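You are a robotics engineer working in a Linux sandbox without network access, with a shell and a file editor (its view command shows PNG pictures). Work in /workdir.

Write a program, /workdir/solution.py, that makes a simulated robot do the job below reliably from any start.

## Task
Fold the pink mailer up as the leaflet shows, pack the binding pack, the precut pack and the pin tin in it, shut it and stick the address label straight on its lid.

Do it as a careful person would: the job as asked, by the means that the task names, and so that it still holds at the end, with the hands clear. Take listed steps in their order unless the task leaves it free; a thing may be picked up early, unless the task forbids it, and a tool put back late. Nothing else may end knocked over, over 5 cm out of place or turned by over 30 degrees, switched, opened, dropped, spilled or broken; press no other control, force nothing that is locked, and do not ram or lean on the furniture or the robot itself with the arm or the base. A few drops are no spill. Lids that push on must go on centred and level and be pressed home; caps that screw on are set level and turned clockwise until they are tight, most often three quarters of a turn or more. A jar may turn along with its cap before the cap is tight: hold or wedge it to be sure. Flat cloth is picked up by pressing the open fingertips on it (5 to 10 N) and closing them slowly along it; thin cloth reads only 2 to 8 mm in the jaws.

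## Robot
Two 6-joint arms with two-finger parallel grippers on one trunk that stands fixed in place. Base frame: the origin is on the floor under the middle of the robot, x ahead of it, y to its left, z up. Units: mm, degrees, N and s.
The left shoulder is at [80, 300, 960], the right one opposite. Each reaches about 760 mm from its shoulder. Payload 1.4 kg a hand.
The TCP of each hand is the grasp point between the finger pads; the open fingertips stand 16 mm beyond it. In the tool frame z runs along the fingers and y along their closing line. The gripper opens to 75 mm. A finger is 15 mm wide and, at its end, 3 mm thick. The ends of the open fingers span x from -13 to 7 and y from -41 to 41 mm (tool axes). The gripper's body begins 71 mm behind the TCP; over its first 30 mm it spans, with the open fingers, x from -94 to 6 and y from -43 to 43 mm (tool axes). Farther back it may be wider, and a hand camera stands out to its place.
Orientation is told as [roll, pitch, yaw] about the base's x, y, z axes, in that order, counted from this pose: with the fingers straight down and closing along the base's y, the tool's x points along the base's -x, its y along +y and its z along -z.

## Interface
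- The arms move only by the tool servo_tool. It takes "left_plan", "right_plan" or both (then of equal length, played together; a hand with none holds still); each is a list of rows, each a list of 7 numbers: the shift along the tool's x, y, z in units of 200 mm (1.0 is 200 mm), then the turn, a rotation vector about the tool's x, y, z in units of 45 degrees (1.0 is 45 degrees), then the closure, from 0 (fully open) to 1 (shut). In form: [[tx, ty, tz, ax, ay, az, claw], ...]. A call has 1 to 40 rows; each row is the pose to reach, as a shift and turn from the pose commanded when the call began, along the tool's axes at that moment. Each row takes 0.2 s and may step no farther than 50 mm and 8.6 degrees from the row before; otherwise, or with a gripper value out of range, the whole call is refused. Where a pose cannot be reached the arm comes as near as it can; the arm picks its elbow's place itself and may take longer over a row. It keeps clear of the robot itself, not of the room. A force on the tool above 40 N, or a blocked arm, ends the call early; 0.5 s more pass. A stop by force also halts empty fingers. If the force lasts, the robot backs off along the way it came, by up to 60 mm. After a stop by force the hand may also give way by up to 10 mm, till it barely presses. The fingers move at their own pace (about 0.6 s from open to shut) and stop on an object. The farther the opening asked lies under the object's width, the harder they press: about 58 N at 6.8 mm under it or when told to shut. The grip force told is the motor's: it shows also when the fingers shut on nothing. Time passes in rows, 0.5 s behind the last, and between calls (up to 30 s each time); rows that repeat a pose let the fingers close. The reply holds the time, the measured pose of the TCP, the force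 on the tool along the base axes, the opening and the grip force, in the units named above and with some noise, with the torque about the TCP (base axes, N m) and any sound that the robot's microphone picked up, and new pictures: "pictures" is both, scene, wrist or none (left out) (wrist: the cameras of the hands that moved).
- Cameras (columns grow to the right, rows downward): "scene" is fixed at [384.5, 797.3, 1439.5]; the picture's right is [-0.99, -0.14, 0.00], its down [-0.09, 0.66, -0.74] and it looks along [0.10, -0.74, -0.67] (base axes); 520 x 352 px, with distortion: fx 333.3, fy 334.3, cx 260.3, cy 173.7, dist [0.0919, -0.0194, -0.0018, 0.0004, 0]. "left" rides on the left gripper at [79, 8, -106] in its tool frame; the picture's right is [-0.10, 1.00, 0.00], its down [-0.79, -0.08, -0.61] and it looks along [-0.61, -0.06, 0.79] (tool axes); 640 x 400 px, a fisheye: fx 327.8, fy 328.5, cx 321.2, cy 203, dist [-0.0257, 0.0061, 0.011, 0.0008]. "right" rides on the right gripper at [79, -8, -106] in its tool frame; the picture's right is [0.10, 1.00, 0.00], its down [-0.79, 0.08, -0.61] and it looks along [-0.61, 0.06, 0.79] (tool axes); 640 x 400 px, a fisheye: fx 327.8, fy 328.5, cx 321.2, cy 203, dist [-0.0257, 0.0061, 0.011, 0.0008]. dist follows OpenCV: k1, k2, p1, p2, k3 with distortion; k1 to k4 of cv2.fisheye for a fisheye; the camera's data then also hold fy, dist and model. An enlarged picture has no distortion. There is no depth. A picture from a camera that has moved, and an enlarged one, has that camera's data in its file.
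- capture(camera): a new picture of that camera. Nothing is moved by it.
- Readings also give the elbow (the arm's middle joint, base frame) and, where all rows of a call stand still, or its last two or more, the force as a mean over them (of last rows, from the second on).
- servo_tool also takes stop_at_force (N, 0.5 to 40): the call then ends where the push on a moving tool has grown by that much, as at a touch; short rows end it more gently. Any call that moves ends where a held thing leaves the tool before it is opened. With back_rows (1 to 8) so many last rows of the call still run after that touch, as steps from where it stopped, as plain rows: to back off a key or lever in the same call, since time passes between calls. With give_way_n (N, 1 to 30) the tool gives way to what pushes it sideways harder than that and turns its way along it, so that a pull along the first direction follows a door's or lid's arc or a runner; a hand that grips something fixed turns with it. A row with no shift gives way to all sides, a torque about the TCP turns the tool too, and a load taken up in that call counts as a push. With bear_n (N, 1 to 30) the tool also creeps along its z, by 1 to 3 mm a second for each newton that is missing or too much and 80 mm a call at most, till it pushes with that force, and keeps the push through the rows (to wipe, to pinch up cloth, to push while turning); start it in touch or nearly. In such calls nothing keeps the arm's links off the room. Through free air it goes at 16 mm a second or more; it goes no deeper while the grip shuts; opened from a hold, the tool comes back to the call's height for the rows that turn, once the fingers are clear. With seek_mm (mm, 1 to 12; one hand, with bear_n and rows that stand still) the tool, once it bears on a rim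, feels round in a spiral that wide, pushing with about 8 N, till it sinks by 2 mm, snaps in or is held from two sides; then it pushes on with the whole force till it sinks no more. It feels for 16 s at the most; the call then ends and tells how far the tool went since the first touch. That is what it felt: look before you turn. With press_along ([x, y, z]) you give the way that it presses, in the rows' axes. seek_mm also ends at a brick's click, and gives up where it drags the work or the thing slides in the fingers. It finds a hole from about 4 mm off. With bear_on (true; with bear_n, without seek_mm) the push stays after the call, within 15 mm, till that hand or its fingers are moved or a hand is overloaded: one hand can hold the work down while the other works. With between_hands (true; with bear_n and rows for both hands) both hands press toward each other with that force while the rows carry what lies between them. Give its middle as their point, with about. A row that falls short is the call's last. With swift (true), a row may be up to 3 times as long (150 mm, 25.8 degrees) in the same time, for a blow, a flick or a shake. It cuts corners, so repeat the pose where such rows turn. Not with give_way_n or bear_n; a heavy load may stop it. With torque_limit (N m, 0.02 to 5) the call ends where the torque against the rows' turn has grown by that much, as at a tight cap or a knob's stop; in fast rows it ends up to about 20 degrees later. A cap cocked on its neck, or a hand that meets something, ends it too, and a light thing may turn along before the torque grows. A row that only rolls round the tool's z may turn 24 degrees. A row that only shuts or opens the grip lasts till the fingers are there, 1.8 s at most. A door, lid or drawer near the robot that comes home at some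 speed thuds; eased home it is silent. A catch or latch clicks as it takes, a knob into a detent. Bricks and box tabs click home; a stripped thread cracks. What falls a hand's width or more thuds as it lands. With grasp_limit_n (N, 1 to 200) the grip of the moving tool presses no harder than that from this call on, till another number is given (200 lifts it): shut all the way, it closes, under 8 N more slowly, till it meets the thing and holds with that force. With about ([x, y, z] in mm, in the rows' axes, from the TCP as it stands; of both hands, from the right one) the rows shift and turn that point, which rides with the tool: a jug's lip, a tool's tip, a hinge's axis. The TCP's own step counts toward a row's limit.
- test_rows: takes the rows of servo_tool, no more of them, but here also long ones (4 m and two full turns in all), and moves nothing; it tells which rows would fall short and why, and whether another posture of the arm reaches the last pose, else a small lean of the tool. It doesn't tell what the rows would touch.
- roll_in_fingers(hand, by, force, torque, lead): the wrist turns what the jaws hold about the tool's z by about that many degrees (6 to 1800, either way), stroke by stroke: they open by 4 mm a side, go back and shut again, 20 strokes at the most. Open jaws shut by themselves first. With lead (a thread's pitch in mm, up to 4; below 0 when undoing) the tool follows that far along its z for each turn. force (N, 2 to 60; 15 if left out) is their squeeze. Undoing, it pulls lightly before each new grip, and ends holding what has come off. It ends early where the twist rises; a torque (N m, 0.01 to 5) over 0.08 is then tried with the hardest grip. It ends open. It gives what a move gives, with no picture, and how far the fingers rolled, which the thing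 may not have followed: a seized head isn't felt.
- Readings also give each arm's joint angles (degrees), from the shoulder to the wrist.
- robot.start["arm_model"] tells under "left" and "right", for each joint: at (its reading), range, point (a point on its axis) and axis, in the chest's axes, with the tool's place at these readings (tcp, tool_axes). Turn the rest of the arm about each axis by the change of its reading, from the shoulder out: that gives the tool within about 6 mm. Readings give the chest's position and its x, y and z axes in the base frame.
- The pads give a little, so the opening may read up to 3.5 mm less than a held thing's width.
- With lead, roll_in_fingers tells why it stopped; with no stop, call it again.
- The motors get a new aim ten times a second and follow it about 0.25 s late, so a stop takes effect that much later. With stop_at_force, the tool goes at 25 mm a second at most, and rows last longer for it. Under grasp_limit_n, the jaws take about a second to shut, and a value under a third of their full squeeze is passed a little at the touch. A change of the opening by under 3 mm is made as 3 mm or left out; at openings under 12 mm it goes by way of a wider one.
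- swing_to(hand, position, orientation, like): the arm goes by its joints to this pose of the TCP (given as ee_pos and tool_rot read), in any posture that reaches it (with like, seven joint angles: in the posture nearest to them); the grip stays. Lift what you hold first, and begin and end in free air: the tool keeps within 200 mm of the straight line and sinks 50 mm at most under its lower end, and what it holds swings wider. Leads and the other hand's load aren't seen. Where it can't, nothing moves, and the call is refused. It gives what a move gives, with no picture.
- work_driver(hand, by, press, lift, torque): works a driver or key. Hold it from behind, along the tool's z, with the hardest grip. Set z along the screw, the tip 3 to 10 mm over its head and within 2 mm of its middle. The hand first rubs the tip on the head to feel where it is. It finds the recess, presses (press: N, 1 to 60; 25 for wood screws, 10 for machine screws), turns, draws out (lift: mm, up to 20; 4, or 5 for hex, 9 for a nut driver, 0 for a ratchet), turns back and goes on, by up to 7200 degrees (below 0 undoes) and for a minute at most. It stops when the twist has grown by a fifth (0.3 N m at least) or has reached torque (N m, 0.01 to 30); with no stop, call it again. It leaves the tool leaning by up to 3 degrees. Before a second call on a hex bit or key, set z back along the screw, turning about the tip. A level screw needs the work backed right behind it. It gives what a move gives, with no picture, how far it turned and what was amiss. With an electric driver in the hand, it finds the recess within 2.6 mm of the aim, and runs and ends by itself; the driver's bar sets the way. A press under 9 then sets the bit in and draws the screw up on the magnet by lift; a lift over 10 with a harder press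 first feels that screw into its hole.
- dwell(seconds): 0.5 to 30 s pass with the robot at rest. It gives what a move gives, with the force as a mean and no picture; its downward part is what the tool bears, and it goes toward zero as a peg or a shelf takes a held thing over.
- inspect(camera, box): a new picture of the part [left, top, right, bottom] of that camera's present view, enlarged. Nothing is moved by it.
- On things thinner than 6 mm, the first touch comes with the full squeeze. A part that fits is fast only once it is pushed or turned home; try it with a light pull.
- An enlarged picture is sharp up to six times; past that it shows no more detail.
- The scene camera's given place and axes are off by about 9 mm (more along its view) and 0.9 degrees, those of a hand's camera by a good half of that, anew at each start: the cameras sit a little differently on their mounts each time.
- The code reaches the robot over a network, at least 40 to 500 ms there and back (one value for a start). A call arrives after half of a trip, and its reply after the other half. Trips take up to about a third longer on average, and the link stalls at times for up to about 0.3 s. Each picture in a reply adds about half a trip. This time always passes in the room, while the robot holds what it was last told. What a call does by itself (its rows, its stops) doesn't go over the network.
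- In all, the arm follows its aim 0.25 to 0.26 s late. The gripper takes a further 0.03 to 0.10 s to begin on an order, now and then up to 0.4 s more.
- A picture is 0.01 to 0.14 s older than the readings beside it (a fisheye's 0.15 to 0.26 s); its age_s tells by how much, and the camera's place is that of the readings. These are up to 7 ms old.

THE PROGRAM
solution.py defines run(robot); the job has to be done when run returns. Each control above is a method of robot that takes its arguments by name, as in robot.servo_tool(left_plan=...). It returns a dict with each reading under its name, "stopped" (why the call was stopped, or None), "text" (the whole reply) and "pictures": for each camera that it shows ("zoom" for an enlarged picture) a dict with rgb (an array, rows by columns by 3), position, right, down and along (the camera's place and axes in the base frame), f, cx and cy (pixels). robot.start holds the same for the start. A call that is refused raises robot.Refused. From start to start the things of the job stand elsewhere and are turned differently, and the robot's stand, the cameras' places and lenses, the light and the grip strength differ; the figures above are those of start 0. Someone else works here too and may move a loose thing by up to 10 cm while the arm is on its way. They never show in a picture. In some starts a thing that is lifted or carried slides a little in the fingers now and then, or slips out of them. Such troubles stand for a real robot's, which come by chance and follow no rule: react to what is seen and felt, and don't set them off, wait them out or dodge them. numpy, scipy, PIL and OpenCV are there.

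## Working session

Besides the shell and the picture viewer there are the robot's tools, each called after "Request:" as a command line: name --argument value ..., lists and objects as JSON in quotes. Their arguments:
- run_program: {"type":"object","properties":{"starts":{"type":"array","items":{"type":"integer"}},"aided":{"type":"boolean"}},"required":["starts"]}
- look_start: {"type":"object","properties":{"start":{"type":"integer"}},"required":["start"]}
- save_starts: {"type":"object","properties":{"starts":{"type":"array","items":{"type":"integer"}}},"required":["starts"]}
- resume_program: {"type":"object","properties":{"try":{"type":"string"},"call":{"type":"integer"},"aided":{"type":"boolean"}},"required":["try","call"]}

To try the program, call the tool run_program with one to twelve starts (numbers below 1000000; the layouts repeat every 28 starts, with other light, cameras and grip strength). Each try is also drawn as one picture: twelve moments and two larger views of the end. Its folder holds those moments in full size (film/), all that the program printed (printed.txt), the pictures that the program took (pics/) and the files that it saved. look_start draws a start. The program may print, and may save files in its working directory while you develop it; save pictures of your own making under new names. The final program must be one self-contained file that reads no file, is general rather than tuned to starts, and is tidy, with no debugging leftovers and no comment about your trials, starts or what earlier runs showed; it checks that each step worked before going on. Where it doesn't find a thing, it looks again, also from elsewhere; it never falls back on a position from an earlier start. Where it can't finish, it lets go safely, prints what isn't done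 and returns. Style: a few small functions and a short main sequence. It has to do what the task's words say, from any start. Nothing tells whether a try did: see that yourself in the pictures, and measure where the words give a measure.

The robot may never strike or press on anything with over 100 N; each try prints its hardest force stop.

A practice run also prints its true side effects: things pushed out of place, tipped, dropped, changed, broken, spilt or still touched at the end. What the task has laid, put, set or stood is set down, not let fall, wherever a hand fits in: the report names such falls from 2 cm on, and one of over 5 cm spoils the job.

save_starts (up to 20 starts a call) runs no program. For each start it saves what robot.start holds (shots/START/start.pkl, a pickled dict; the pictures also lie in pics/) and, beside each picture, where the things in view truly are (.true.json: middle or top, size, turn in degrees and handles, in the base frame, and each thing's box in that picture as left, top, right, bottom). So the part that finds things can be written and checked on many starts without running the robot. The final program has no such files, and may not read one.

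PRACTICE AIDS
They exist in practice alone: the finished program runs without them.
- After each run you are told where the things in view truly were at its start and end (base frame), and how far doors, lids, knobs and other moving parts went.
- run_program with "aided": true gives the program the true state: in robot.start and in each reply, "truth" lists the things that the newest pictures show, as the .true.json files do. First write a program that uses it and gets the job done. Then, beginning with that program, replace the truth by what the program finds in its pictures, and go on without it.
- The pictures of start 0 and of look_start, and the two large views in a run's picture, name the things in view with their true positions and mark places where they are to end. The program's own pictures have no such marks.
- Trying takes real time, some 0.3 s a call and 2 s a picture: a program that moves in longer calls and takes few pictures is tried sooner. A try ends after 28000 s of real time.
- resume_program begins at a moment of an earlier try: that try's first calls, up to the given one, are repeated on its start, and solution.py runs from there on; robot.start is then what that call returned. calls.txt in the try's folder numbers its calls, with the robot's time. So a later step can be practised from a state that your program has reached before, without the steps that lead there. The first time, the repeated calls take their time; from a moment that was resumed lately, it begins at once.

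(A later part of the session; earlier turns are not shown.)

```bash
cd /workdir; ls runs/087_start157 runs/087_start157/pics | head -80; cat final/z_main.py; cmp solution.py clean086.py; wc -l solution.py
```

```text
runs/087_start157:
calls.txt
film
film.png
pics
printed.txt
solution.py

runs/087_start157/pics:
000_left.json
000_left.png
000_right.json
000_right.png
000_scene.json
000_scene.png
006_scene.json
006_scene.png
007_zoom.json
007_zoom.png
012_left.json
012_left.png
017_left.json
017_left.png
022_left.json
022_left.png
027_left.json
027_left.png
032_left.json
032_left.png
037_left.json
037_left.png
042_left.json
042_left.png
047_left.json
047_left.png
054_left.json
054_left.png
059_left.json
059_left.png
064_left.json
064_left.png
069_left.json
069_left.png
077_right.json
077_right.png
082_right.json
082_right.png
087_right.json
087_right.png
092_right.json
092_right.png
096_right.json
096_right.png
1001_right.json
1001_right.png
1005_right.json
1005_right.png
1010_right.json
1010_right.png
1013_zoom.json
1013_zoom.png
101_right.json
101_right.png
1020_scene.json
1020_scene.png
1021_zoom.json
1021_zoom.png
1025_left.json
1025_left.png
1029_left.json
1029_left.png
1033_left.json
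1033_left.png
1037_left.json
1037_left.png
1041_left.json
1041_left.png
1045_left.json
1045_left.png
1049_left.json


# ---------------------------------------------------------------- the job

def let_go(rig):
    """Sets down what the hands carry, opens them, draws them back from whatever they touch and takes them to their rests."""
    for hand in rig.hands:
        with contextlib.suppress(Failed):
            if hand.load and hand.opening() > 0.2:
                hand.load()
        T, hand.hold, hand.load = hand.pose(), None, None
        with contextlib.suppress(Failed):
            hand.move(T, (T, min(hand.opening() + 15, 75)), hold=2)
            hand.move(*[P for P in (backed(T, 30), lifted(backed(T, 60), 20)) if ease(hand, P, 0, NOTHING) > 0.3] or [T])
        hand.settle()
    for hand in rig.hands:
        with contextlib.suppress(Failed):
            hand.rest()


def look_anew(rig):
    """Finds out how the mailer lies after a mishap."""
    try:
        look(rig)
    except Failed:
        rig.box.M = find_mailer(rig, rig.box.angles, 0.55)
        look(rig)


def attempt(rig, step, *arguments, tries=6):
    """Does a step, and does it anew if it fails."""
    for count in range(tries):
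        try:
            if count and rig.bench:
                look_anew(rig)
            return step(rig, *arguments)
        except (Failed, ValueError) as trouble:
            print(trouble)
            let_go(rig)
    raise Failed(f'{step.__name__} failed {tries} times')


def job(rig):
    return [('find the mailer', calibrate),
            ('find the packs', plan),
            *[(f'move the {pack.name} aside', move_aside, pack) for pack in rig.packs],
            ('raise the front wall', fold_front),
            ('raise the back wall', fold_back),
            ('build the left wall', build_side, 1),
            ('build the right wall', build_side, -1),
            *[(f'pack the {pack.name}', stow, pack) for pack in rig.packs],
            ('fold the tuck', fold_tuck),
            ('fold the right wing', fold_right_wing),
            ('make room for the left wing', hold_lid, -8, 'shutting'),
            ('fold the left wing', fold_left_wing),
            ('shut the lid', shut),
            ('stick the label on', stick_label),
            ('press the label down', smooth_label),
            ('check lid and label', check_label)]


def run(robot):
    rig = Rig(robot)
    steps = job(rig)
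    with contextlib.suppress(Failed):
        while steps:
            attempt(rig, *steps[0][1:])
            del steps[0]
    let_go(rig)
    print('Not done: ' + ', '.join(step[0] for step in steps) if steps else 'The mailer is packed, shut and labelled.')
2358 solution.py
```

View /workdir/view/a.png

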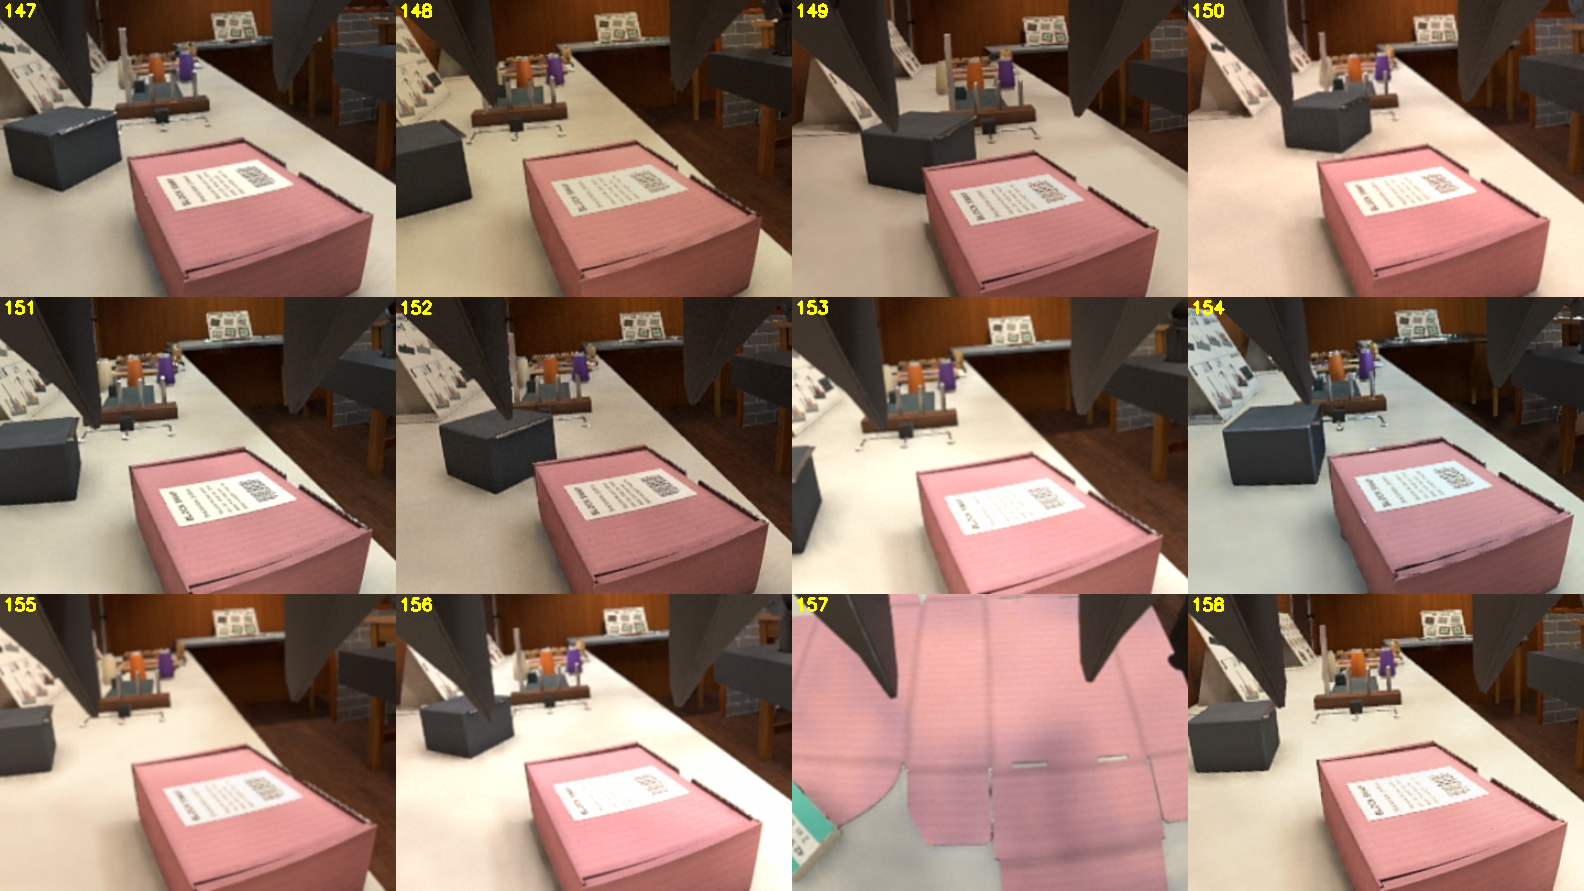

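View /workdir/view/b.png

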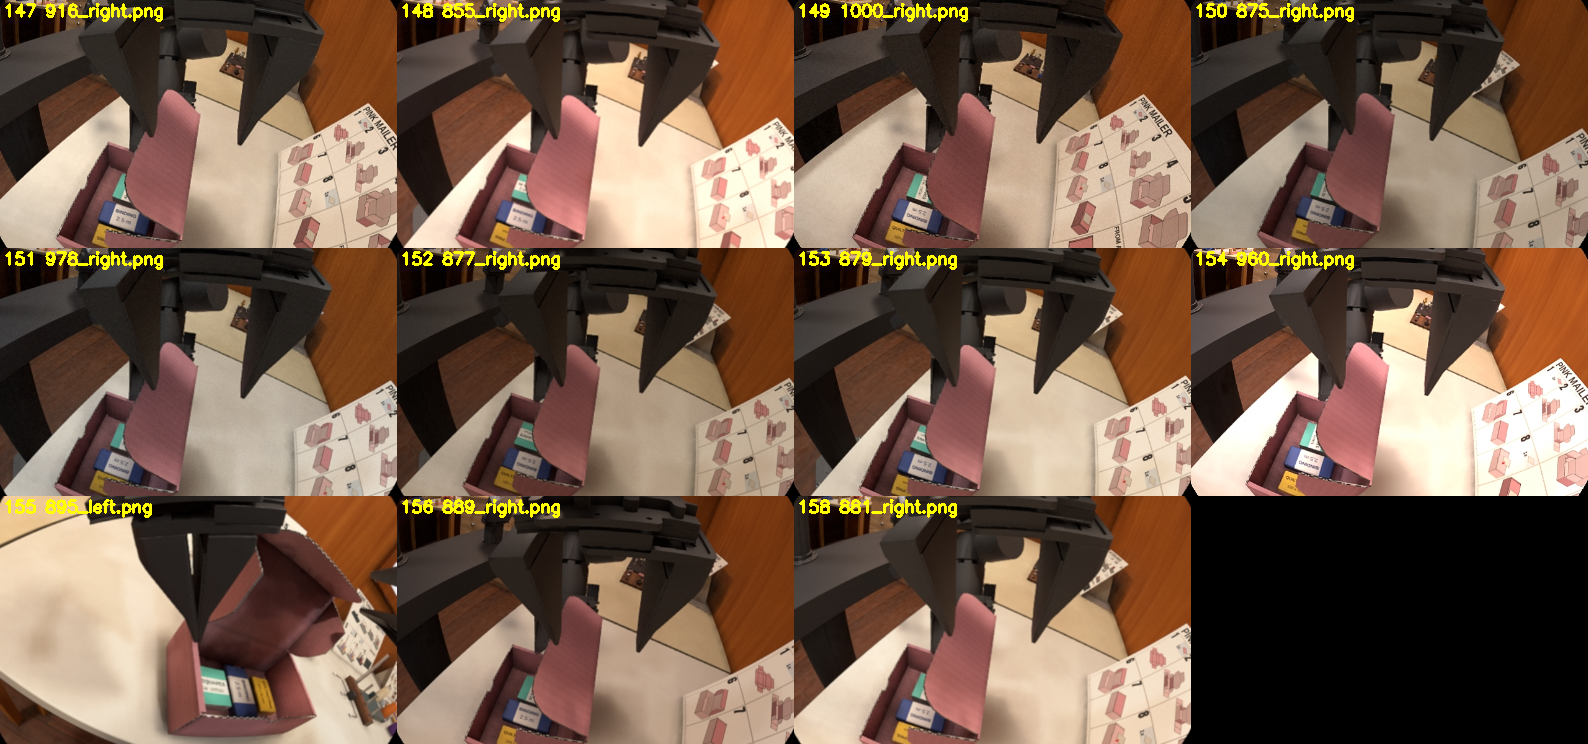

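```bash
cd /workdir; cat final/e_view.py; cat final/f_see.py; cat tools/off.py
```

```text
# ---------------------------------------------------------------- pictures

def camera_pose(picture):
    u, _, vt = np.linalg.svd(np.column_stack([picture['right'], picture['down'], picture['along']]))
    return pose(picture['position'], u @ vt)


class View:
    """A picture with its lens; T is the camera's pose."""

    def __init__(self, picture):
        self.rgb, self.T = picture['rgb'], camera_pose(picture)
        self.focus = vec(picture['f'], picture.get('fy') or picture['f'])
        self.centre = vec(picture['cx'], picture['cy'])
        self.fisheye = picture.get('model') == 'fisheye'
        self.lens = picture.get('dist', np.zeros(5))

    def project(self, points):
        p = (points - self.T[:3, 3]) @ self.T[:3, :3]
        k = self.lens
        if self.fisheye:
            angle = np.arctan2(norm(p[..., :2]), p[..., 2])
            xy = unit(p[..., :2]) * (angle * np.polyval([*k[3::-1], 1], np.minimum(angle ** 2, 1.8)))[..., None]
        else:
            xy = p[..., :2] / np.maximum(p[..., 2:], 1)
            r2 = np.minimum((xy ** 2).sum(-1, keepdims=True), 2)
            xy = xy * (np.polyval([k[4], k[1], k[0], 1], r2) + 2 * xy @ [[k[3]], [k[2]]]) + r2 * (k[3], k[2])
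        return np.float32(xy * self.focus + self.centre)

    def sample(self, image, pixels, outside=0):
        """The image's values at these pixels (an array of rows of them)."""
        return cv2.remap(image, pixels, None, cv2.INTER_LINEAR, borderValue=outside)

    def develop(self, tint, hands):
        """Takes the colour cast out, and marks what is pink, what the arms leave clear and what is not dark either."""
        self.colour = cv2.GaussianBlur(np.float32(self.rgb / tint), (0, 0), 0.7)
        self.light = self.colour.mean(2)
        self.red, self.blue = ((self.colour[..., k] - self.colour[..., 1]) / (self.light + 20) for k in (0, 2))
        self.pink = np.min([self.red + self.blue, 4 * self.blue + 0.25, 2.5 * self.red], 0)
        self.bright = np.percentile(self.light, 80)
        self.clear = np.ones(self.light.shape, np.float32)
        for hand in hands:
            self.hide(hand.balls(hand.joints())[-8:], RADII[-8:])
        lit = self.light > np.where(self.pink > PINK, 0.2, 0.4) * self.bright
        self.open = self.clear * cv2.erode(np.float32(lit), np.ones((3, 3)))
        return self

    def hide(self, balls, radii):
        away = norm(balls - self.T[:3, 3])
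        ahead = (balls - self.T[:3, 3]) @ self.T[:3, 2] > np.maximum(0.3 * away, 2 * radii)
        pixels, sizes = np.int32(self.project(balls)).tolist(), self.focus[0] * (2.4 * radii + 8) / away
        for k in np.flatnonzero(ahead[1:] & ahead[:-1]):
            cv2.line(self.clear, pixels[k], pixels[k + 1], 0, int(sizes[k:k + 2].max()))

    def plan(self, image, points):
        """The image's values at a grid of points; 0 where they are not in view."""
        return self.sample(image, self.project(points))


def tint_of(rgb):
    """The colour cast of a picture, from its bright and nearly grey parts."""
    pixels = cv2.blur(np.float32(rgb), (3, 3))[::4, ::4].reshape(-1, 3) + 4
    red, _, blue = np.log(pixels / pixels[:, 1:2]).T
    grey = (pixels[:, 1] > 90) & (pixels.max(1) < 250) & (red + blue < 0.1) & (abs(red - 0.1) < 0.2) & (blue > -0.4)
    if grey.sum() < 50:
        return vec(1.1, 1, 0.9)
    return np.exp([np.median(red[grey]), 0, np.percentile(blue[grey], 65)])


def photograph(rig, camera, reply):
    """The reply's picture, from where the camera truly is."""
    view = View(next(iter(reply['pictures'].values())))
    if camera == 'scene':
        view.T = rig.scene.T @ nudge(rig.scene_flaws) @ inv(rig.scene.T) @ view.T
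    else:
        hand = getattr(rig, camera)
        view.T = hand.pose() @ hand.camera @ nudge(hand.flaws[6:12])
    return view.develop(rig.tints.setdefault(camera, tint_of(view.rgb)), rig.hands)


def hand_view(hand):
    hand.move(hand.target(), hold=2)
    return photograph(hand.rig, hand.name, hand.rig.call('capture', camera=hand.name))


def scene_view(rig, points=None):
    """The scene camera's picture, enlarged about these points if any are given."""
    if points is None:
        return photograph(rig, 'scene', rig.call('capture', camera='scene'))
    pixels, size = rig.scene.project(points), rig.scene.rgb.shape[1::-1]
    low, high = np.clip(pixels.min(0) - 20, 0, np.subtract(size, 60)), np.clip(pixels.max(0) + 20, 60, size)
    return photograph(rig, 'scene', rig.call('inspect', camera='scene', box=np.int32([*low, *high]).tolist()))


# ---------------------------------------------------------------- seeing the mailer

PINK = 0.12
VIEW_SPREAD = np.repeat([1.2, 0.3], 3)
LYING_SPREAD = (10, 10, 0.7, 1, 1, 5)


def search(views, images, points, weights, places, yaws):
    """The pose on the table at which the images' values at the points, weighted, add up highest, and that sum."""
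    best = (-np.inf, None)
    for yaw in yaws:
        poses = lying(*places.T, yaw)
        scores = sum(v.sample(image, v.project(apply(poses, points))) for v, image in zip(views, images)) @ weights
        best = max(best, (scores.max(), poses[scores.argmax()]), key=lambda found: found[0])
    return best[::-1]


def search_near(views, images, points, weights, M, span, turn, count=7):
    steps = np.linspace(-1, 1, count)
    return search(views, images, points, weights, M[:2, 3] + span * grid(steps, steps), yaw_of(M) + turn * steps)


def search_mailer(views, angles, M, span, turn):
    """Roughly where the mailer is, if it is within a span and a turn of M."""
    images = [(np.float32(v.pink > PINK) - 0.6) * v.open for v in views]
    points = surface(angles)[::7]
    weights = np.ones(len(points))
    places = M[:2, 3] + grid(*[np.linspace(-span, span, 7 + span // 15)] * 2)
    M = search(views, images, points, weights, places, yaw_of(M) + np.linspace(-turn, turn, 3 + turn // 4))[0]
    return search_near(views, images, points, weights, M, 20, 8, 9)[0]


def first_hits(frames, eye, rays):
    """The nearest panel that each ray meets (-1: none), and how far away."""
    back = inv(frames)
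    origin, way = apply(back, eye)[:, None], unit(rays) @ np.swapaxes(back[:, :3, :3], 1, 2)
    far = (1 - origin[..., 2]) / (way[..., 2] + 1e-12)
    far[(far < 0) | (panel_at(origin + far[..., None] * way) != np.arange(len(frames))[:, None])] = np.inf
    return np.where(np.isfinite(far.min(0)), far.argmin(0), -1), far.min(0)


class Edges:
    """The mailer's edges that a view should show, and where it does show them, within a reach in mm."""

    def __init__(self, view, frames, panels, reach):
        self.eye = view.T[:3, 3]
        self.predict(view, frames, np.flatnonzero(np.isin(RIM_PANEL, panels)), reach < 7)
        self.found, self.planes = np.zeros(0, bool), np.zeros((0, 3))
        if len(self.index):
            self.match(view, reach)

    def predict(self, view, frames, index, with_inner):
        panel = RIM_PANEL[index]
        points, normal = placed(frames, panel, RIM[index]), frames[panel, :3, 2]
        out = placed(frames, panel, (RIM + RIM_OUT)[index]) - points
        rays = points - self.eye
        across = np.cross(unit(rays), np.cross(normal, out))
        facing = (unit(across) * out).sum(1)
        length, across = norm(across), unit(across) * np.sign(facing)[:, None]
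        beyond, far = first_hits(frames, self.eye, rays + 2.5 * across)
        marked = (abs((frames[beyond, :3, 2] * normal).sum(1)) < 0.9) | (abs(far - norm(rays)) > 15)
        shown = (first_hits(frames, self.eye, rays - 1.5 * out)[0] == panel) & (abs(facing) > 0.1)
        shown &= (beyond < 0) | (marked & with_inner)
        shown &= (view.sample(view.open, view.project(points)[None])[0] > 0.9) & (unit(rays) @ view.T[:3, 2] > 0.3)
        self.index, self.points, self.across, self.outer = index[shown], points[shown], across[shown], beyond[shown] < 0
        self.pixel = norm(rays[shown]) / view.focus[0]
        self.weight = length[shown] * np.where(self.outer, 1, 0.4)

    def match(self, view, reach):
        n = int(reach / np.median(self.pixel)) + 1
        offsets = np.arange(-n - 3, n + 4) * self.pixel[:, None]
        pixels = view.project(self.points[:, None] + offsets[..., None] * self.across[:, None])
        colour, pink, seen = (view.sample(image, pixels) for image in (view.colour, view.pink, view.open))
        contrast = norm(colour[:, 2:] - colour[:, :-2]) / (colour[:, 1:-1].mean(2) + 20)
        before, here, after = contrast[:, 1:-3], contrast[:, 2:-2], contrast[:, 3:-1]
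        fits = (pink[:, :-6] > PINK) & ((pink[:, 6:] < PINK) == self.outer[:, None]) & (seen[:, :-6] * seen[:, 6:] > 0.9)
        fits &= (here > 0.07) & (here >= before) & (here > after)
        best = np.arange(len(fits)), (fits * np.minimum(here, 0.3) * (1 - 0.6 * abs(np.linspace(-1, 1, 2 * n + 1)))).argmax(1)
        shift = 0.5 * (after - before)[best] / np.maximum((2 * here - before - after)[best], 1e-6)
        self.found = fits[best]
        self.offset = offsets[:, 3:-3][best] + np.clip(shift, -0.5, 0.5) * self.pixel
        rays = self.points - self.eye
        self.planes = self.across - unit(rays) * (self.offset / norm(rays))[:, None]

    def misses(self, frames):
        """How far the found edges lie from those of these frames."""
        index = self.index[self.found]
        return ((placed(frames, RIM_PANEL[index], RIM[index]) - self.eye) * self.planes[self.found]).sum(1)

    def score(self):
        return self.weight @ (self.found - 0.4)


class Estimate:
    """The mailer's pose and angles that fit the views best, given a guess and how far off it may be."""

    def __init__(self, views, M, angles, spread, doubts, reach=12, suspects=()):
        self.views, self.guess, self.names = views, (M, angles), list(doubts)
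        self.spread = np.r_[spread, list(doubts.values()), np.tile(VIEW_SPREAD, len(views) * (len(views) > 1))]
        self.x = np.zeros(len(self.spread))
        unsure = [name for name in NAMES if doubts.get(name, 0) > 6]
        for near in (reach, reach / 1.5, reach / 2.5):
            self.refine(panels_without(unsure), near)
        for k, name in enumerate(unsure):
            self.scan(name, panels_without(unsure[k + 1:]))
        for name in suspects:
            self.scan(name, panels_without([]))
        for near in (5, 3.5, 2.5, 2):
            self.refine(panels_without([]), near)
        self.M, self.angles = self.state(self.x)
        self.doubts = dict(zip(self.names, np.sqrt(np.diag(self.covariance))[6:]))
        found = np.concatenate([e.found[e.outer] for e in self.edges])
        self.seen, self.agreement = found.sum(), found.sum() / (len(found) + 1e-9)

    def state(self, x):
        M, angles = self.guess
        return M @ nudge(x[:6]), angles | {name: angles[name] + d for name, d in zip(self.names, x[6:])}

    def frames(self, x):
        """The panels' poses for each view; each of several views may be a little off."""
        M, angles = self.state(x)
        shifts = x[6 + len(self.names):].reshape(-1, 6)
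        return M @ (nudge(shifts) if len(shifts) else EYE[None])[:, None] @ folded(angles)

    def scan(self, name, panels):
        """Tries one crease at all angles, and takes the best as the guess."""
        k, (M, angles) = 6 + self.names.index(name), self.guess
        moved = np.setdiff1d(panels, panels_without([name]))
        step = 220 / np.ptp(RIM[np.isin(RIM_PANEL, moved)] @ (*PANELS[name][2], 0)).clip(40)

        def score(turn):
            frames = self.frames(np.where(np.arange(len(self.x)) == k, turn, self.x))
            odds = 4 * np.log1p((turn / self.spread[k]) ** 2)
            return sum(Edges(v, own, moved, 2.5).score() for v, own in zip(self.views, frames)) - odds

        turn = max(np.arange(-70 if name == 'lid' or 'ear' in name else -10, 135, step) - angles[name], key=score)
        self.guess, self.x[k] = (M, angles | {name: angles[name] + turn}), 0

    def refine(self, panels, reach):
        self.edges = [Edges(v, frames, panels, reach) for v, frames in zip(self.views, self.frames(self.x))]
        noise = np.concatenate([np.hypot(e.pixel, 0.8)[e.found] for e in self.edges])
        weight = np.concatenate([e.weight[e.found] for e in self.edges]) / noise ** 2
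        tries = map(self.frames, self.x + 0.01 * np.eye(len(self.x) + 1, len(self.x), -1))
        misses = np.array([np.concatenate(list(map(Edges.misses, self.edges, frames))) for frames in tries])
        J, step = (misses[1:] - misses[0]) / 0.01, 0 * self.x
        for _ in range(6):
            trust = weight / (1 + ((misses[0] + step @ J) / np.maximum(reach / 4, 0.7 * noise)) ** 2)
            self.covariance = inv(J * trust @ J.T + np.diag(self.spread ** -2))
            step = -self.covariance @ (J * trust @ misses[0] + self.x / self.spread ** 2)
        self.x = self.x + step


def panels_without(names):
    """The panels that hang on none of these creases."""
    kept = [None]
    for name, panel in PANELS.items():
        if name not in names and panel[0] in kept:
            kept.append(name)
    return [NAMES.index(name) for name in kept[1:]]


def look(rig, *hands):
    """Brings what is known of the lying mailer up to date, with the scene camera and these hands' cameras."""
    box = rig.box
    doubts = {name: box.doubts.get(name, 1.5) for name in box.free if name in box.doubts or abs(box.angles[name]) > 5}
    views = [scene_view(rig, box.points())] + [hand_view(hand) for hand in hands]
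    seen = Estimate(views, box.M, box.angles, LYING_SPREAD, doubts)
    if seen.agreement < 0.7 or seen.seen < 40:
        views += [scene_view(rig)] + [hand_view(hand) for hand in rig.hands if hand not in hands and not hand.rests()]
        if seen.agreement < 0.55 or seen.seen < 40:
            views += [view for hand in rig.hands if hand.rests() and not hand.load for view in glances(hand, 1)]
        guesses = box.M, search_mailer(views, box.angles, box.M, 120, 36)
        seen = max((Estimate(views, M, box.angles, LYING_SPREAD, doubts) for M in guesses), key=lambda e: e.seen)
    if seen.agreement < 0.8:
        anew = Estimate(views, lying(*seen.M[:2, 3], yaw_of(seen.M)), seen.angles, LYING_SPREAD,
                        dict.fromkeys(box.free, 3), suspects=box.free)
        seen = anew if anew.seen > 1.1 * seen.seen and anew.agreement > seen.agreement + 0.08 else seen
    if seen.agreement < 0.45 or seen.seen < 30:
        raise Failed('the mailer does not look as it should')
    M = lying(*seen.M[:2, 3], yaw_of(seen.M))
    for hand in rig.hands:
        if hand.hold:
            hand.grip = inv(M) @ box.M @ hand.grip
    box.M, box.angles = M, seen.angles
    box.doubts = {name: doubt for name, doubt in seen.doubts.items() if doubt > 1.5}
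    note_look(rig, seen)


def look_from(hand, load=0):
    """Looks from where a free hand stands; if too little shows, takes the arm aside for a look, and back."""
    T, gap = hand.target(), hand.gap
    try:
        look(hand.rig, hand)
    except Failed:
        hand.travel(hand.home, gap, load)
        look(hand.rig)
        hand.travel(T, gap, load)
# offline helpers: rebuild rigs / views from a run folder
import sys, builtins, pickle, glob, os, json; sys.path.insert(0,"/workdir")
import solution as S
from solution import *
print=builtins.print
from PIL import Image
exec(open('/workdir/tools/truths.py').read())
np.set_printoptions(precision=2,suppress=True,linewidth=200)
def rdir(run,start): return f'/workdir/runs/{run:03d}_start{start}'
def pic(d,n):
    log=pickle.load(open(d+'/log.pkl','rb'))[0]; ns=[e[0] for e in log if e[1] in('capture','inspect')]
    fs=sorted(glob.glob(f'{d}/pics/*.png'),key=lambda f:int(os.path.basename(f).split('_')[0]))
    f=fs[ns.index(n)-len(ns)]
    p=json.load(open(f[:-4]+'.json')); p['rgb']=np.array(Image.open(f).convert('RGB'))
    return p
def fresh_rig(start):
    class R: pass
    R.start=pickle.load(open(f'/workdir/shots/{start}/start.pkl','rb'))
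    return Rig(R)
def state(run,start,n):
    u=Unpickler(open(f'{rdir(run,start)}/state{n}.pkl','rb')); u.robot=None
    s=u.load(); upgrade(s[0]); return s
def shots(run,start,rig,lo=0,hi=1e9):
    d=rdir(run,start); log=pickle.load(open(d+'/log.pkl','rb'))[0]
    for n,tool,kw,r,aims in log:
        if 'left_ee_pos' in r: rig.reply=r
        if tool in('capture','inspect') and lo<=n<=hi:
            yield n,kw['camera'],S._photograph(rig,kw['camera'],{'pictures':{'p':pic(d,n)}}),r
def overlay(v,edges=None,scale=1):
    im=v.rgb.copy(); im[v.open<.5]=im[v.open<.5]*.6+(0,0,70)
    im=cv2.resize(im,None,fx=scale,fy=scale)
    if edges is not None and len(edges.index):
        for p,f,o in zip(v.project(edges.points),edges.found,edges.outer):
            cv2.circle(im,np.int32((p+.5)*scale).tolist(),1,((0,255,0) if o else (0,255,255)) if f else ((255,0,0) if o else (255,160,0)),-1)
    return im[::-1,::-1].copy() if v.fisheye else im
def sheet(ims,cols,scale=1,name='a'):
    ims=[cv2.resize(i,None,fx=scale,fy=scale,interpolation=cv2.INTER_AREA) for i in ims]
    h=max(i.shape[0] for i in ims);w=max(i.shape[1] for i in ims)
    M=np.zeros((h*((len(ims)+cols-1)//cols),w*min(cols,len(ims)),3),np.uint8)
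    for k,i in enumerate(ims): M[k//cols*h:k//cols*h+i.shape[0],k%cols*w:k%cols*w+i.shape[1]]=i
    Image.fromarray(M).save(f'/workdir/view/{name}.png')
def tagged(im,t):
    cv2.putText(im,str(t),(3,16),0,.55,(255,255,0),2); return im
def states(run,s): return sorted(int(f.split('state')[1][:-4]) for f in glob.glob(rdir(run,s)+'/state*.pkl'))
def px(p): return np.int32(np.c_[(650-p[...,1].ravel()),(900-p[...,0].ravel())]*0.37)
def dots(im,p,c):
    for a in px(p): cv2.circle(im,a.tolist(),1,c,-1)
def hand_cloud(gap=0):
    P=[]
    for z in np.arange(18,-52,-3.):
        lo=np.interp(-z,(-18,35,48),(-5,-55,-94)); th=np.interp(-z,(-18,4,28,50),(3,6.5,14,22))
        P+=[(x,s*(gap/2+y),z) for x in np.linspace(lo,7,int((7-lo)/8)+2) for y in (0,th if True else 0) for s in (1,-1)]
    P+=[(x,y,z) for x in np.linspace(-96,6,10) for y in np.linspace(-43,43,7) for z in (-58,-82)]
    P+=[(-44+28*cos(a),28*sin(a),z) for a in range(0,360,30) for z in (-90,-110,-130,-150,-180)]
    P+=[(x,y,z) for x in (64,79,94) for y in (-20,0,20) for z in (-100,-130)]+[(x,0,-110) for x in (0,20,40)]
    return np.array(P)
```

```bash
cd /workdir && ls runs/087_start157/pics | grep png | sort -n | head -40 | tr '\n' ' '; python3 - <<'E'
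import glob,os,cv2,numpy as np
fs=sorted(glob.glob('/workdir/runs/087_start157/pics/*.png'),key=lambda f:int(os.path.basename(f).split('_')[0]))
fs=fs[3:31]
ims=[]
for f in fs:
    im=cv2.resize(cv2.imread(f),(320,200)); cv2.putText(im,os.path.basename(f),(3,16),0,.5,(0,255,255),2); ims.append(im)
while len(ims)%5: ims.append(0*ims[0])
cv2.imwrite('/workdir/view/a.png',np.vstack([np.hstack(ims[i:i+5]) for i in range(0,len(ims),5)]))
E
cat runs/087_start157/pics/012_left.json; head -20 runs/087_start157/calls.txt | cut -c1-250; cat final/dev.py | head -120; cat exp/f30.py; cat tools/b.sh tools/final.sh
```

```text
000_left.png 000_right.png 000_scene.png 006_scene.png 007_zoom.png 012_left.png 017_left.png 022_left.png 027_left.png 032_left.png 037_left.png 042_left.png 047_left.png 054_left.png 059_left.png 064_left.png 069_left.png 077_right.png 082_right.png 087_right.png 092_right.png 096_right.png 101_right.png 106_right.png 110_right.png 116_right.png 120_right.png 125_right.png 129_right.png 133_zoom.png 134_scene.png 135_zoom.png 140_left.png 144_left.png 149_left.png 153_left.png 158_left.png 162_left.png 167_left.png 171_left.png {"position": [292.8, 245.8, 992.7], "right": [0.2109, 0.9774, 0.0197], "down": [0.7035, -0.1657, 0.6912], "along": [0.6788, -0.1319, -0.7224], "f": 327.8, "cx": 321.2, "cy": 203.0, "fy": 328.5, "dist": [-0.0257, 0.0061, 0.011, 0.0008], "model": "fisheye", "age_s": 0.183}1 3.5 s servo_tool
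2 4.4 s swing_to
3 12.4 s servo_tool
4 13.3 s swing_to
5 13.5 s capture
6 14.9 s inspect
7 21.8 s servo_tool
8 22.7 s swing_to
9 24.1 s servo_tool
10 24.3 s capture
11 27.3 s servo_tool
12 28.3 s swing_to
13 29.6 s servo_tool
14 29.8 s capture
15 32.8 s servo_tool
16 33.7 s swing_to
17 35.0 s servo_tool
18 35.3 s capture
19 39.1 s servo_tool
20 40.1 s swing_to

# ======== development harness (not part of the final program) ========
import resource, sys, builtins, pickle, glob, time, traceback, os, json
np.set_printoptions(precision=1, suppress=True, linewidth=220)
LOGF = None
def say(*a):
    global LOGF
    LOGF = LOGF or open('out.txt', 'w')
    builtins.print(*a, file=LOGF, flush=True)

TNAMES = {'front wall': 'front', 'back wall': 'back', 'tuck flap': 'tuck', 'lid': 'lid'}
for s_ in ('left', 'right'):
    TNAMES.update({s_ + ' outer wall': s_ + ' outer', s_ + ' wall top': s_ + ' top', s_ + ' inner wall': s_ + ' inner', s_ + ' front ear': s_ + ' front ear', s_ + ' back ear': s_ + ' back ear', s_ + ' lid wing': s_ + ' wing'})

class Dev:
    n = 0; truth = {}; fresh = {}; log = []; rig = None; looks = []

_call = Rig.call
def dev_call(self, tool, **kw):
    Dev.n += 1; Dev.rig = self
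    if Dev.n > 1500: raise RuntimeError('too many calls')
    r = _call(self, tool, **kw)
    for t in r.get('truth') or []:
        k = t['name'].replace('pink mailer ', ''); Dev.truth[k] = t; Dev.fresh[k] = Dev.n
    odd = {k: r[k] for k in r if r[k] is not None and (k in ('heard', 'stopped') or 'out of reach' in k or 'leant' in k)}
    if odd: say(f'   [{Dev.n}] ***', str(odd)[:200])
    Dev.log.append((Dev.n, tool, {k: v for k, v in kw.items() if 'plan' not in k}, {k: v for k, v in r.items() if k not in ('pictures', 'text')}, {h.name: (h.aim.copy(), h.gap) for h in self.hands}))
    return r
Rig.call = dev_call
_play = Rig.play
def dev_play(self, rows, options):
    try: return _play(self, rows, options)
    finally:
        if Dev.log and Dev.log[-1][0] == Dev.n: Dev.log[-1][4].update({h.name: (h.aim.copy(), h.gap) for h in self.hands})
Rig.play = dev_play

_photograph = photograph
def photograph(rig, camera, reply):
    v = _photograph(rig, camera, reply)
    v.note = dict(n=Dev.n, camera=camera, T=v.T.copy(), tint=rig.tints[camera], hands=[(h.joints(), h.opening()) for h in rig.hands])
    return v

def true_box():
    m = Dev.truth.get('pink mailer')
    if not m: return None, {}
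    return lying(*m['centre'][:2], m['yaw']), {TNAMES[k]: t['now'] for k, t in Dev.truth.items() if k in TNAMES}

def off(M, T): return vec(*(M[:2, 3] - T[:2, 3]), wrapped(yaw_of(M) - yaw_of(T)))

def print(*a): say(f'   [{Dev.n}] !!!', *a)
def short(k): return ''.join(w[0] for w in k.split()) if ' ' in k else k
def report(rig, tag=''):
    M, A = true_box(); m = Dev.truth['pink mailer']
    say(f'[{Dev.n}] {tag} true', np.int32([*m['centre'], m['yaw'], m['tilt']]), 'off', off(rig.box.M, M), ' '.join(f'{short(k)}={v:.0f}' + (f'({rig.box.angles[k]:.0f})' if abs(rig.box.angles[k] - v) > 3 else '') for k, v in A.items() if abs(v - rig.box.angles[k]) > 3 or abs(v) > 2.5 and (abs(v - 90) > 3.5 or k.split()[-1] in ('wing', 'tuck', 'lid'))))
def peek(rig, tag=''):
    scene_view(rig, rig.box.points()); report(rig, 'peek ' + tag)
_look = look
def look(rig, *a, **k):
    try:
        return _look(rig, *a, **k)
    except Failed:
        report(rig, 'LOOK FAILED'); raise
def note_look(rig, seen): report(rig, f'look {seen.seen}/{seen.agreement:.2f}')

def note_peak(rig):
    import inspect; peek(rig, inspect.stack()[1].function)
def note_label(rig, L=None, score=0):
    if L is None: hand_view(rig.left)
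    t = Dev.truth['address label']; M = true_box()[0]
    say(f'[{Dev.n}] label', t['centre'], t['yaw'], 'tilt', t['tilt'], 'in box', apply(inv(M), t['centre']), wrapped(t['yaw'] - yaw_of(M)).round(1), *([] if L is None else ['off', off(L, lying(*t['centre'][:2], t['yaw'])), f'{score:.2f}']), 'gap', rig.right.opening())
def true_pose():
    M, A = true_box(); F = folded(A); names = [k for k in TNAMES if Dev.fresh.get(k, -9) >= Dev.n - 3 and 'wing' not in k and 'ear' not in k]
    def middle(k): o = np.array(PANELS[k][3]); return vec(*(o.min(0) + o.max(0)) / 2, 1)
    P = np.array([(0, 0, 1)] + [apply(F[NAMES.index(TNAMES[k])], middle(TNAMES[k])) for k in names]); Q = np.array([Dev.truth[k]['centre'] for k in ['pink mailer'] + names])
    return M @ nudge(least_squares(lambda x: (apply(M @ nudge(x), P) - Q).ravel(), np.zeros(6)).x)
def note_tip(rig, guess, seen):
    if seen is None:
        hand_view(rig.left); scene_view(rig); return report(rig, f'hang {change(guess, true_pose())}')
    T = true_pose()
    report(rig, f'tip {seen.seen}/{seen.agreement:.2f} seen {change(guess, seen.M)} true {change(guess, T)} front z {apply(seen.M, FRONT.point(61, 0))[2] - TABLE:.0f} ({apply(T, FRONT.point(61, 0))[2] - TABLE:.0f})')

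class Pickler(pickle.Pickler):
    def persistent_id(self, o):
        if o is Dev.rig.robot: return 'robot'
        if isinstance(o, (type, type(say))) and globals().get(o.__name__) is o and o.__module__ == say.__module__: return o.__name__
class Unpickler(pickle.Unpickler):
    def persistent_load(self, k): return self.robot if k == 'robot' else globals()[k]

def checkpoint(rig, k):
    rig.reply = {a: b for a, b in rig.reply.items() if a != 'pictures'}
    with open(f'state{Dev.n}.pkl', 'wb') as f: Pickler(f).dump((rig, k, Dev.n, Dev.truth, Dev.fresh))
    with open('states.txt', 'a') as f: builtins.print(Dev.n, *signature(rig.reply), file=f)

def signature(r): return np.r_[r['time_s'], r['left_ee_pos'], r['right_ee_pos']]
def state_for(start):
    found = [(round(norm(row[1:] - signature(start)) / 3), -int(f.split('/')[-2][:3]), f.replace('states.txt', f'state{int(row[0])}.pkl'))
             for f in glob.glob('/workdir/runs/*/states.txt') for row in np.loadtxt(f, ndmin=2)]
    say('resumed', min(found)); return min(found)[2]

def run(robot):
    t0 = time.process_time(); first = 0
    if robot.start['time_s'] > 5:
        f = state_for(robot.start); u = Unpickler(open(f, 'rb')); u.robot = robot
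        rig, first, Dev.n, Dev.truth, Dev.fresh = u.load()
        if int(f.split('/')[-2][:3]) <= 68 and first > 2: first += 2
        if int(f.split('/')[-2][:3]) <= 70 and first > 14: first += 1
        upgrade(rig); patch(rig)
    else:
        rig = Rig(robot)
    Dev.rig = rig
    for t in robot.start.get('truth') or []: Dev.truth[t['name'].replace('pink mailer ', '')] = t
    try:
        for k, (name, *step) in enumerate(job(rig)):
            if k < first: continue
            attempt(rig, *step, tries=TRIES)
            say(f'== {k} {name} done: call {Dev.n} t={rig.reply["time_s"]:.0f} cpu={time.process_time() - t0:.0f} mem={resource.getrusage(0).ru_maxrss // 1024}')
            checkpoint(rig, k + 1)
            if k == UNTIL: break
        else: let_go(rig); peek(rig, 'END')
    except Exception as e:
_put2 = put
DROPS = {}
SHIFT = {}
def put(hand, pack, grasp, T, off):
    if off is lifted and DROPS.get(pack.name, 0) < 1 and pack.name in SHIFT:
        DROPS[pack.name] = 1
        hand.move(hand.rig.box.M @ pose(SHIFT[pack.name]) @ inv(hand.rig.box.M) @ hand.target(), hold=2)
        hand.set_gap(74); hand.set_gap(0); hand_view(hand); t = Dev.truth[pack.name]
        say(f'[{Dev.n}] test drop', pack.name, apply(inv(true_box()[0]), t['centre']), wrapped(t['yaw'] - yaw_of(true_box()[0])), t['tilt'])
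        raise Failed('test drop')
    _put2(hand, pack, grasp, T, off)
_take_up = take_up
def take_up(hand, pack, grasp, off):
    try: _take_up(hand, pack, grasp, off)
    finally:
        if off is lifted:
            t = Dev.truth[pack.name]; say(f'[{Dev.n}] re-pick', pack.name, hand.opening(), apply(inv(true_box()[0]), t['centre']), t['tilt']); report(hand.rig)
_fib = find_in_box
def find_in_box(hand, pack):
    ok = _fib(hand, pack); t = Dev.truth[pack.name]
    say(f'[{Dev.n}] in box', pack.name, ok, *([change(hand.rig.box.M, pack.T)[[0, 1, 5]], seated(hand.rig.box, pack)] if ok else []), 'true', apply(inv(true_box()[0]), t['centre']), t['tilt'])
    return ok
_over = overhanging
_dragp = drag_path
def drag_path(rig, goal, packs):
    if goal is rig.places.get('front') and len(packs):
        st = STAGES['front']; say('   drag', change(goal, rig.box.M)[[0, 1, 5]], 'ease', np.round([st.ease(rig, goal), st.ease(rig, rig.box.M)], 2).tolist(), 'over', np.round([overhanging(rig.bench, goal), overhanging(rig.bench, rig.box.M)], 2).tolist())
    return _dragp(rig, goal, packs)
TRIES = 4
#!/bin/bash
# dev build: final parts + harness + overrides
cd /workdir; cat final/[a-z]_*.py final/dev.py "$@" > solution.py; python3 -m pyflakes solution.py 2>/dev/null | head; python3 -c "import solution"
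#!/bin/bash
# clean build: final parts without the dev hooks
cd /workdir; cat final/[a-z]_*.py | grep -vE '^\s*note_(tip|peak|look|label)\(' > solution.py; python3 tools/lint.py; python3 -c "import solution"; grep -n "note_\|Dev\b\|truth" solution.py; wc -l solution.py
```

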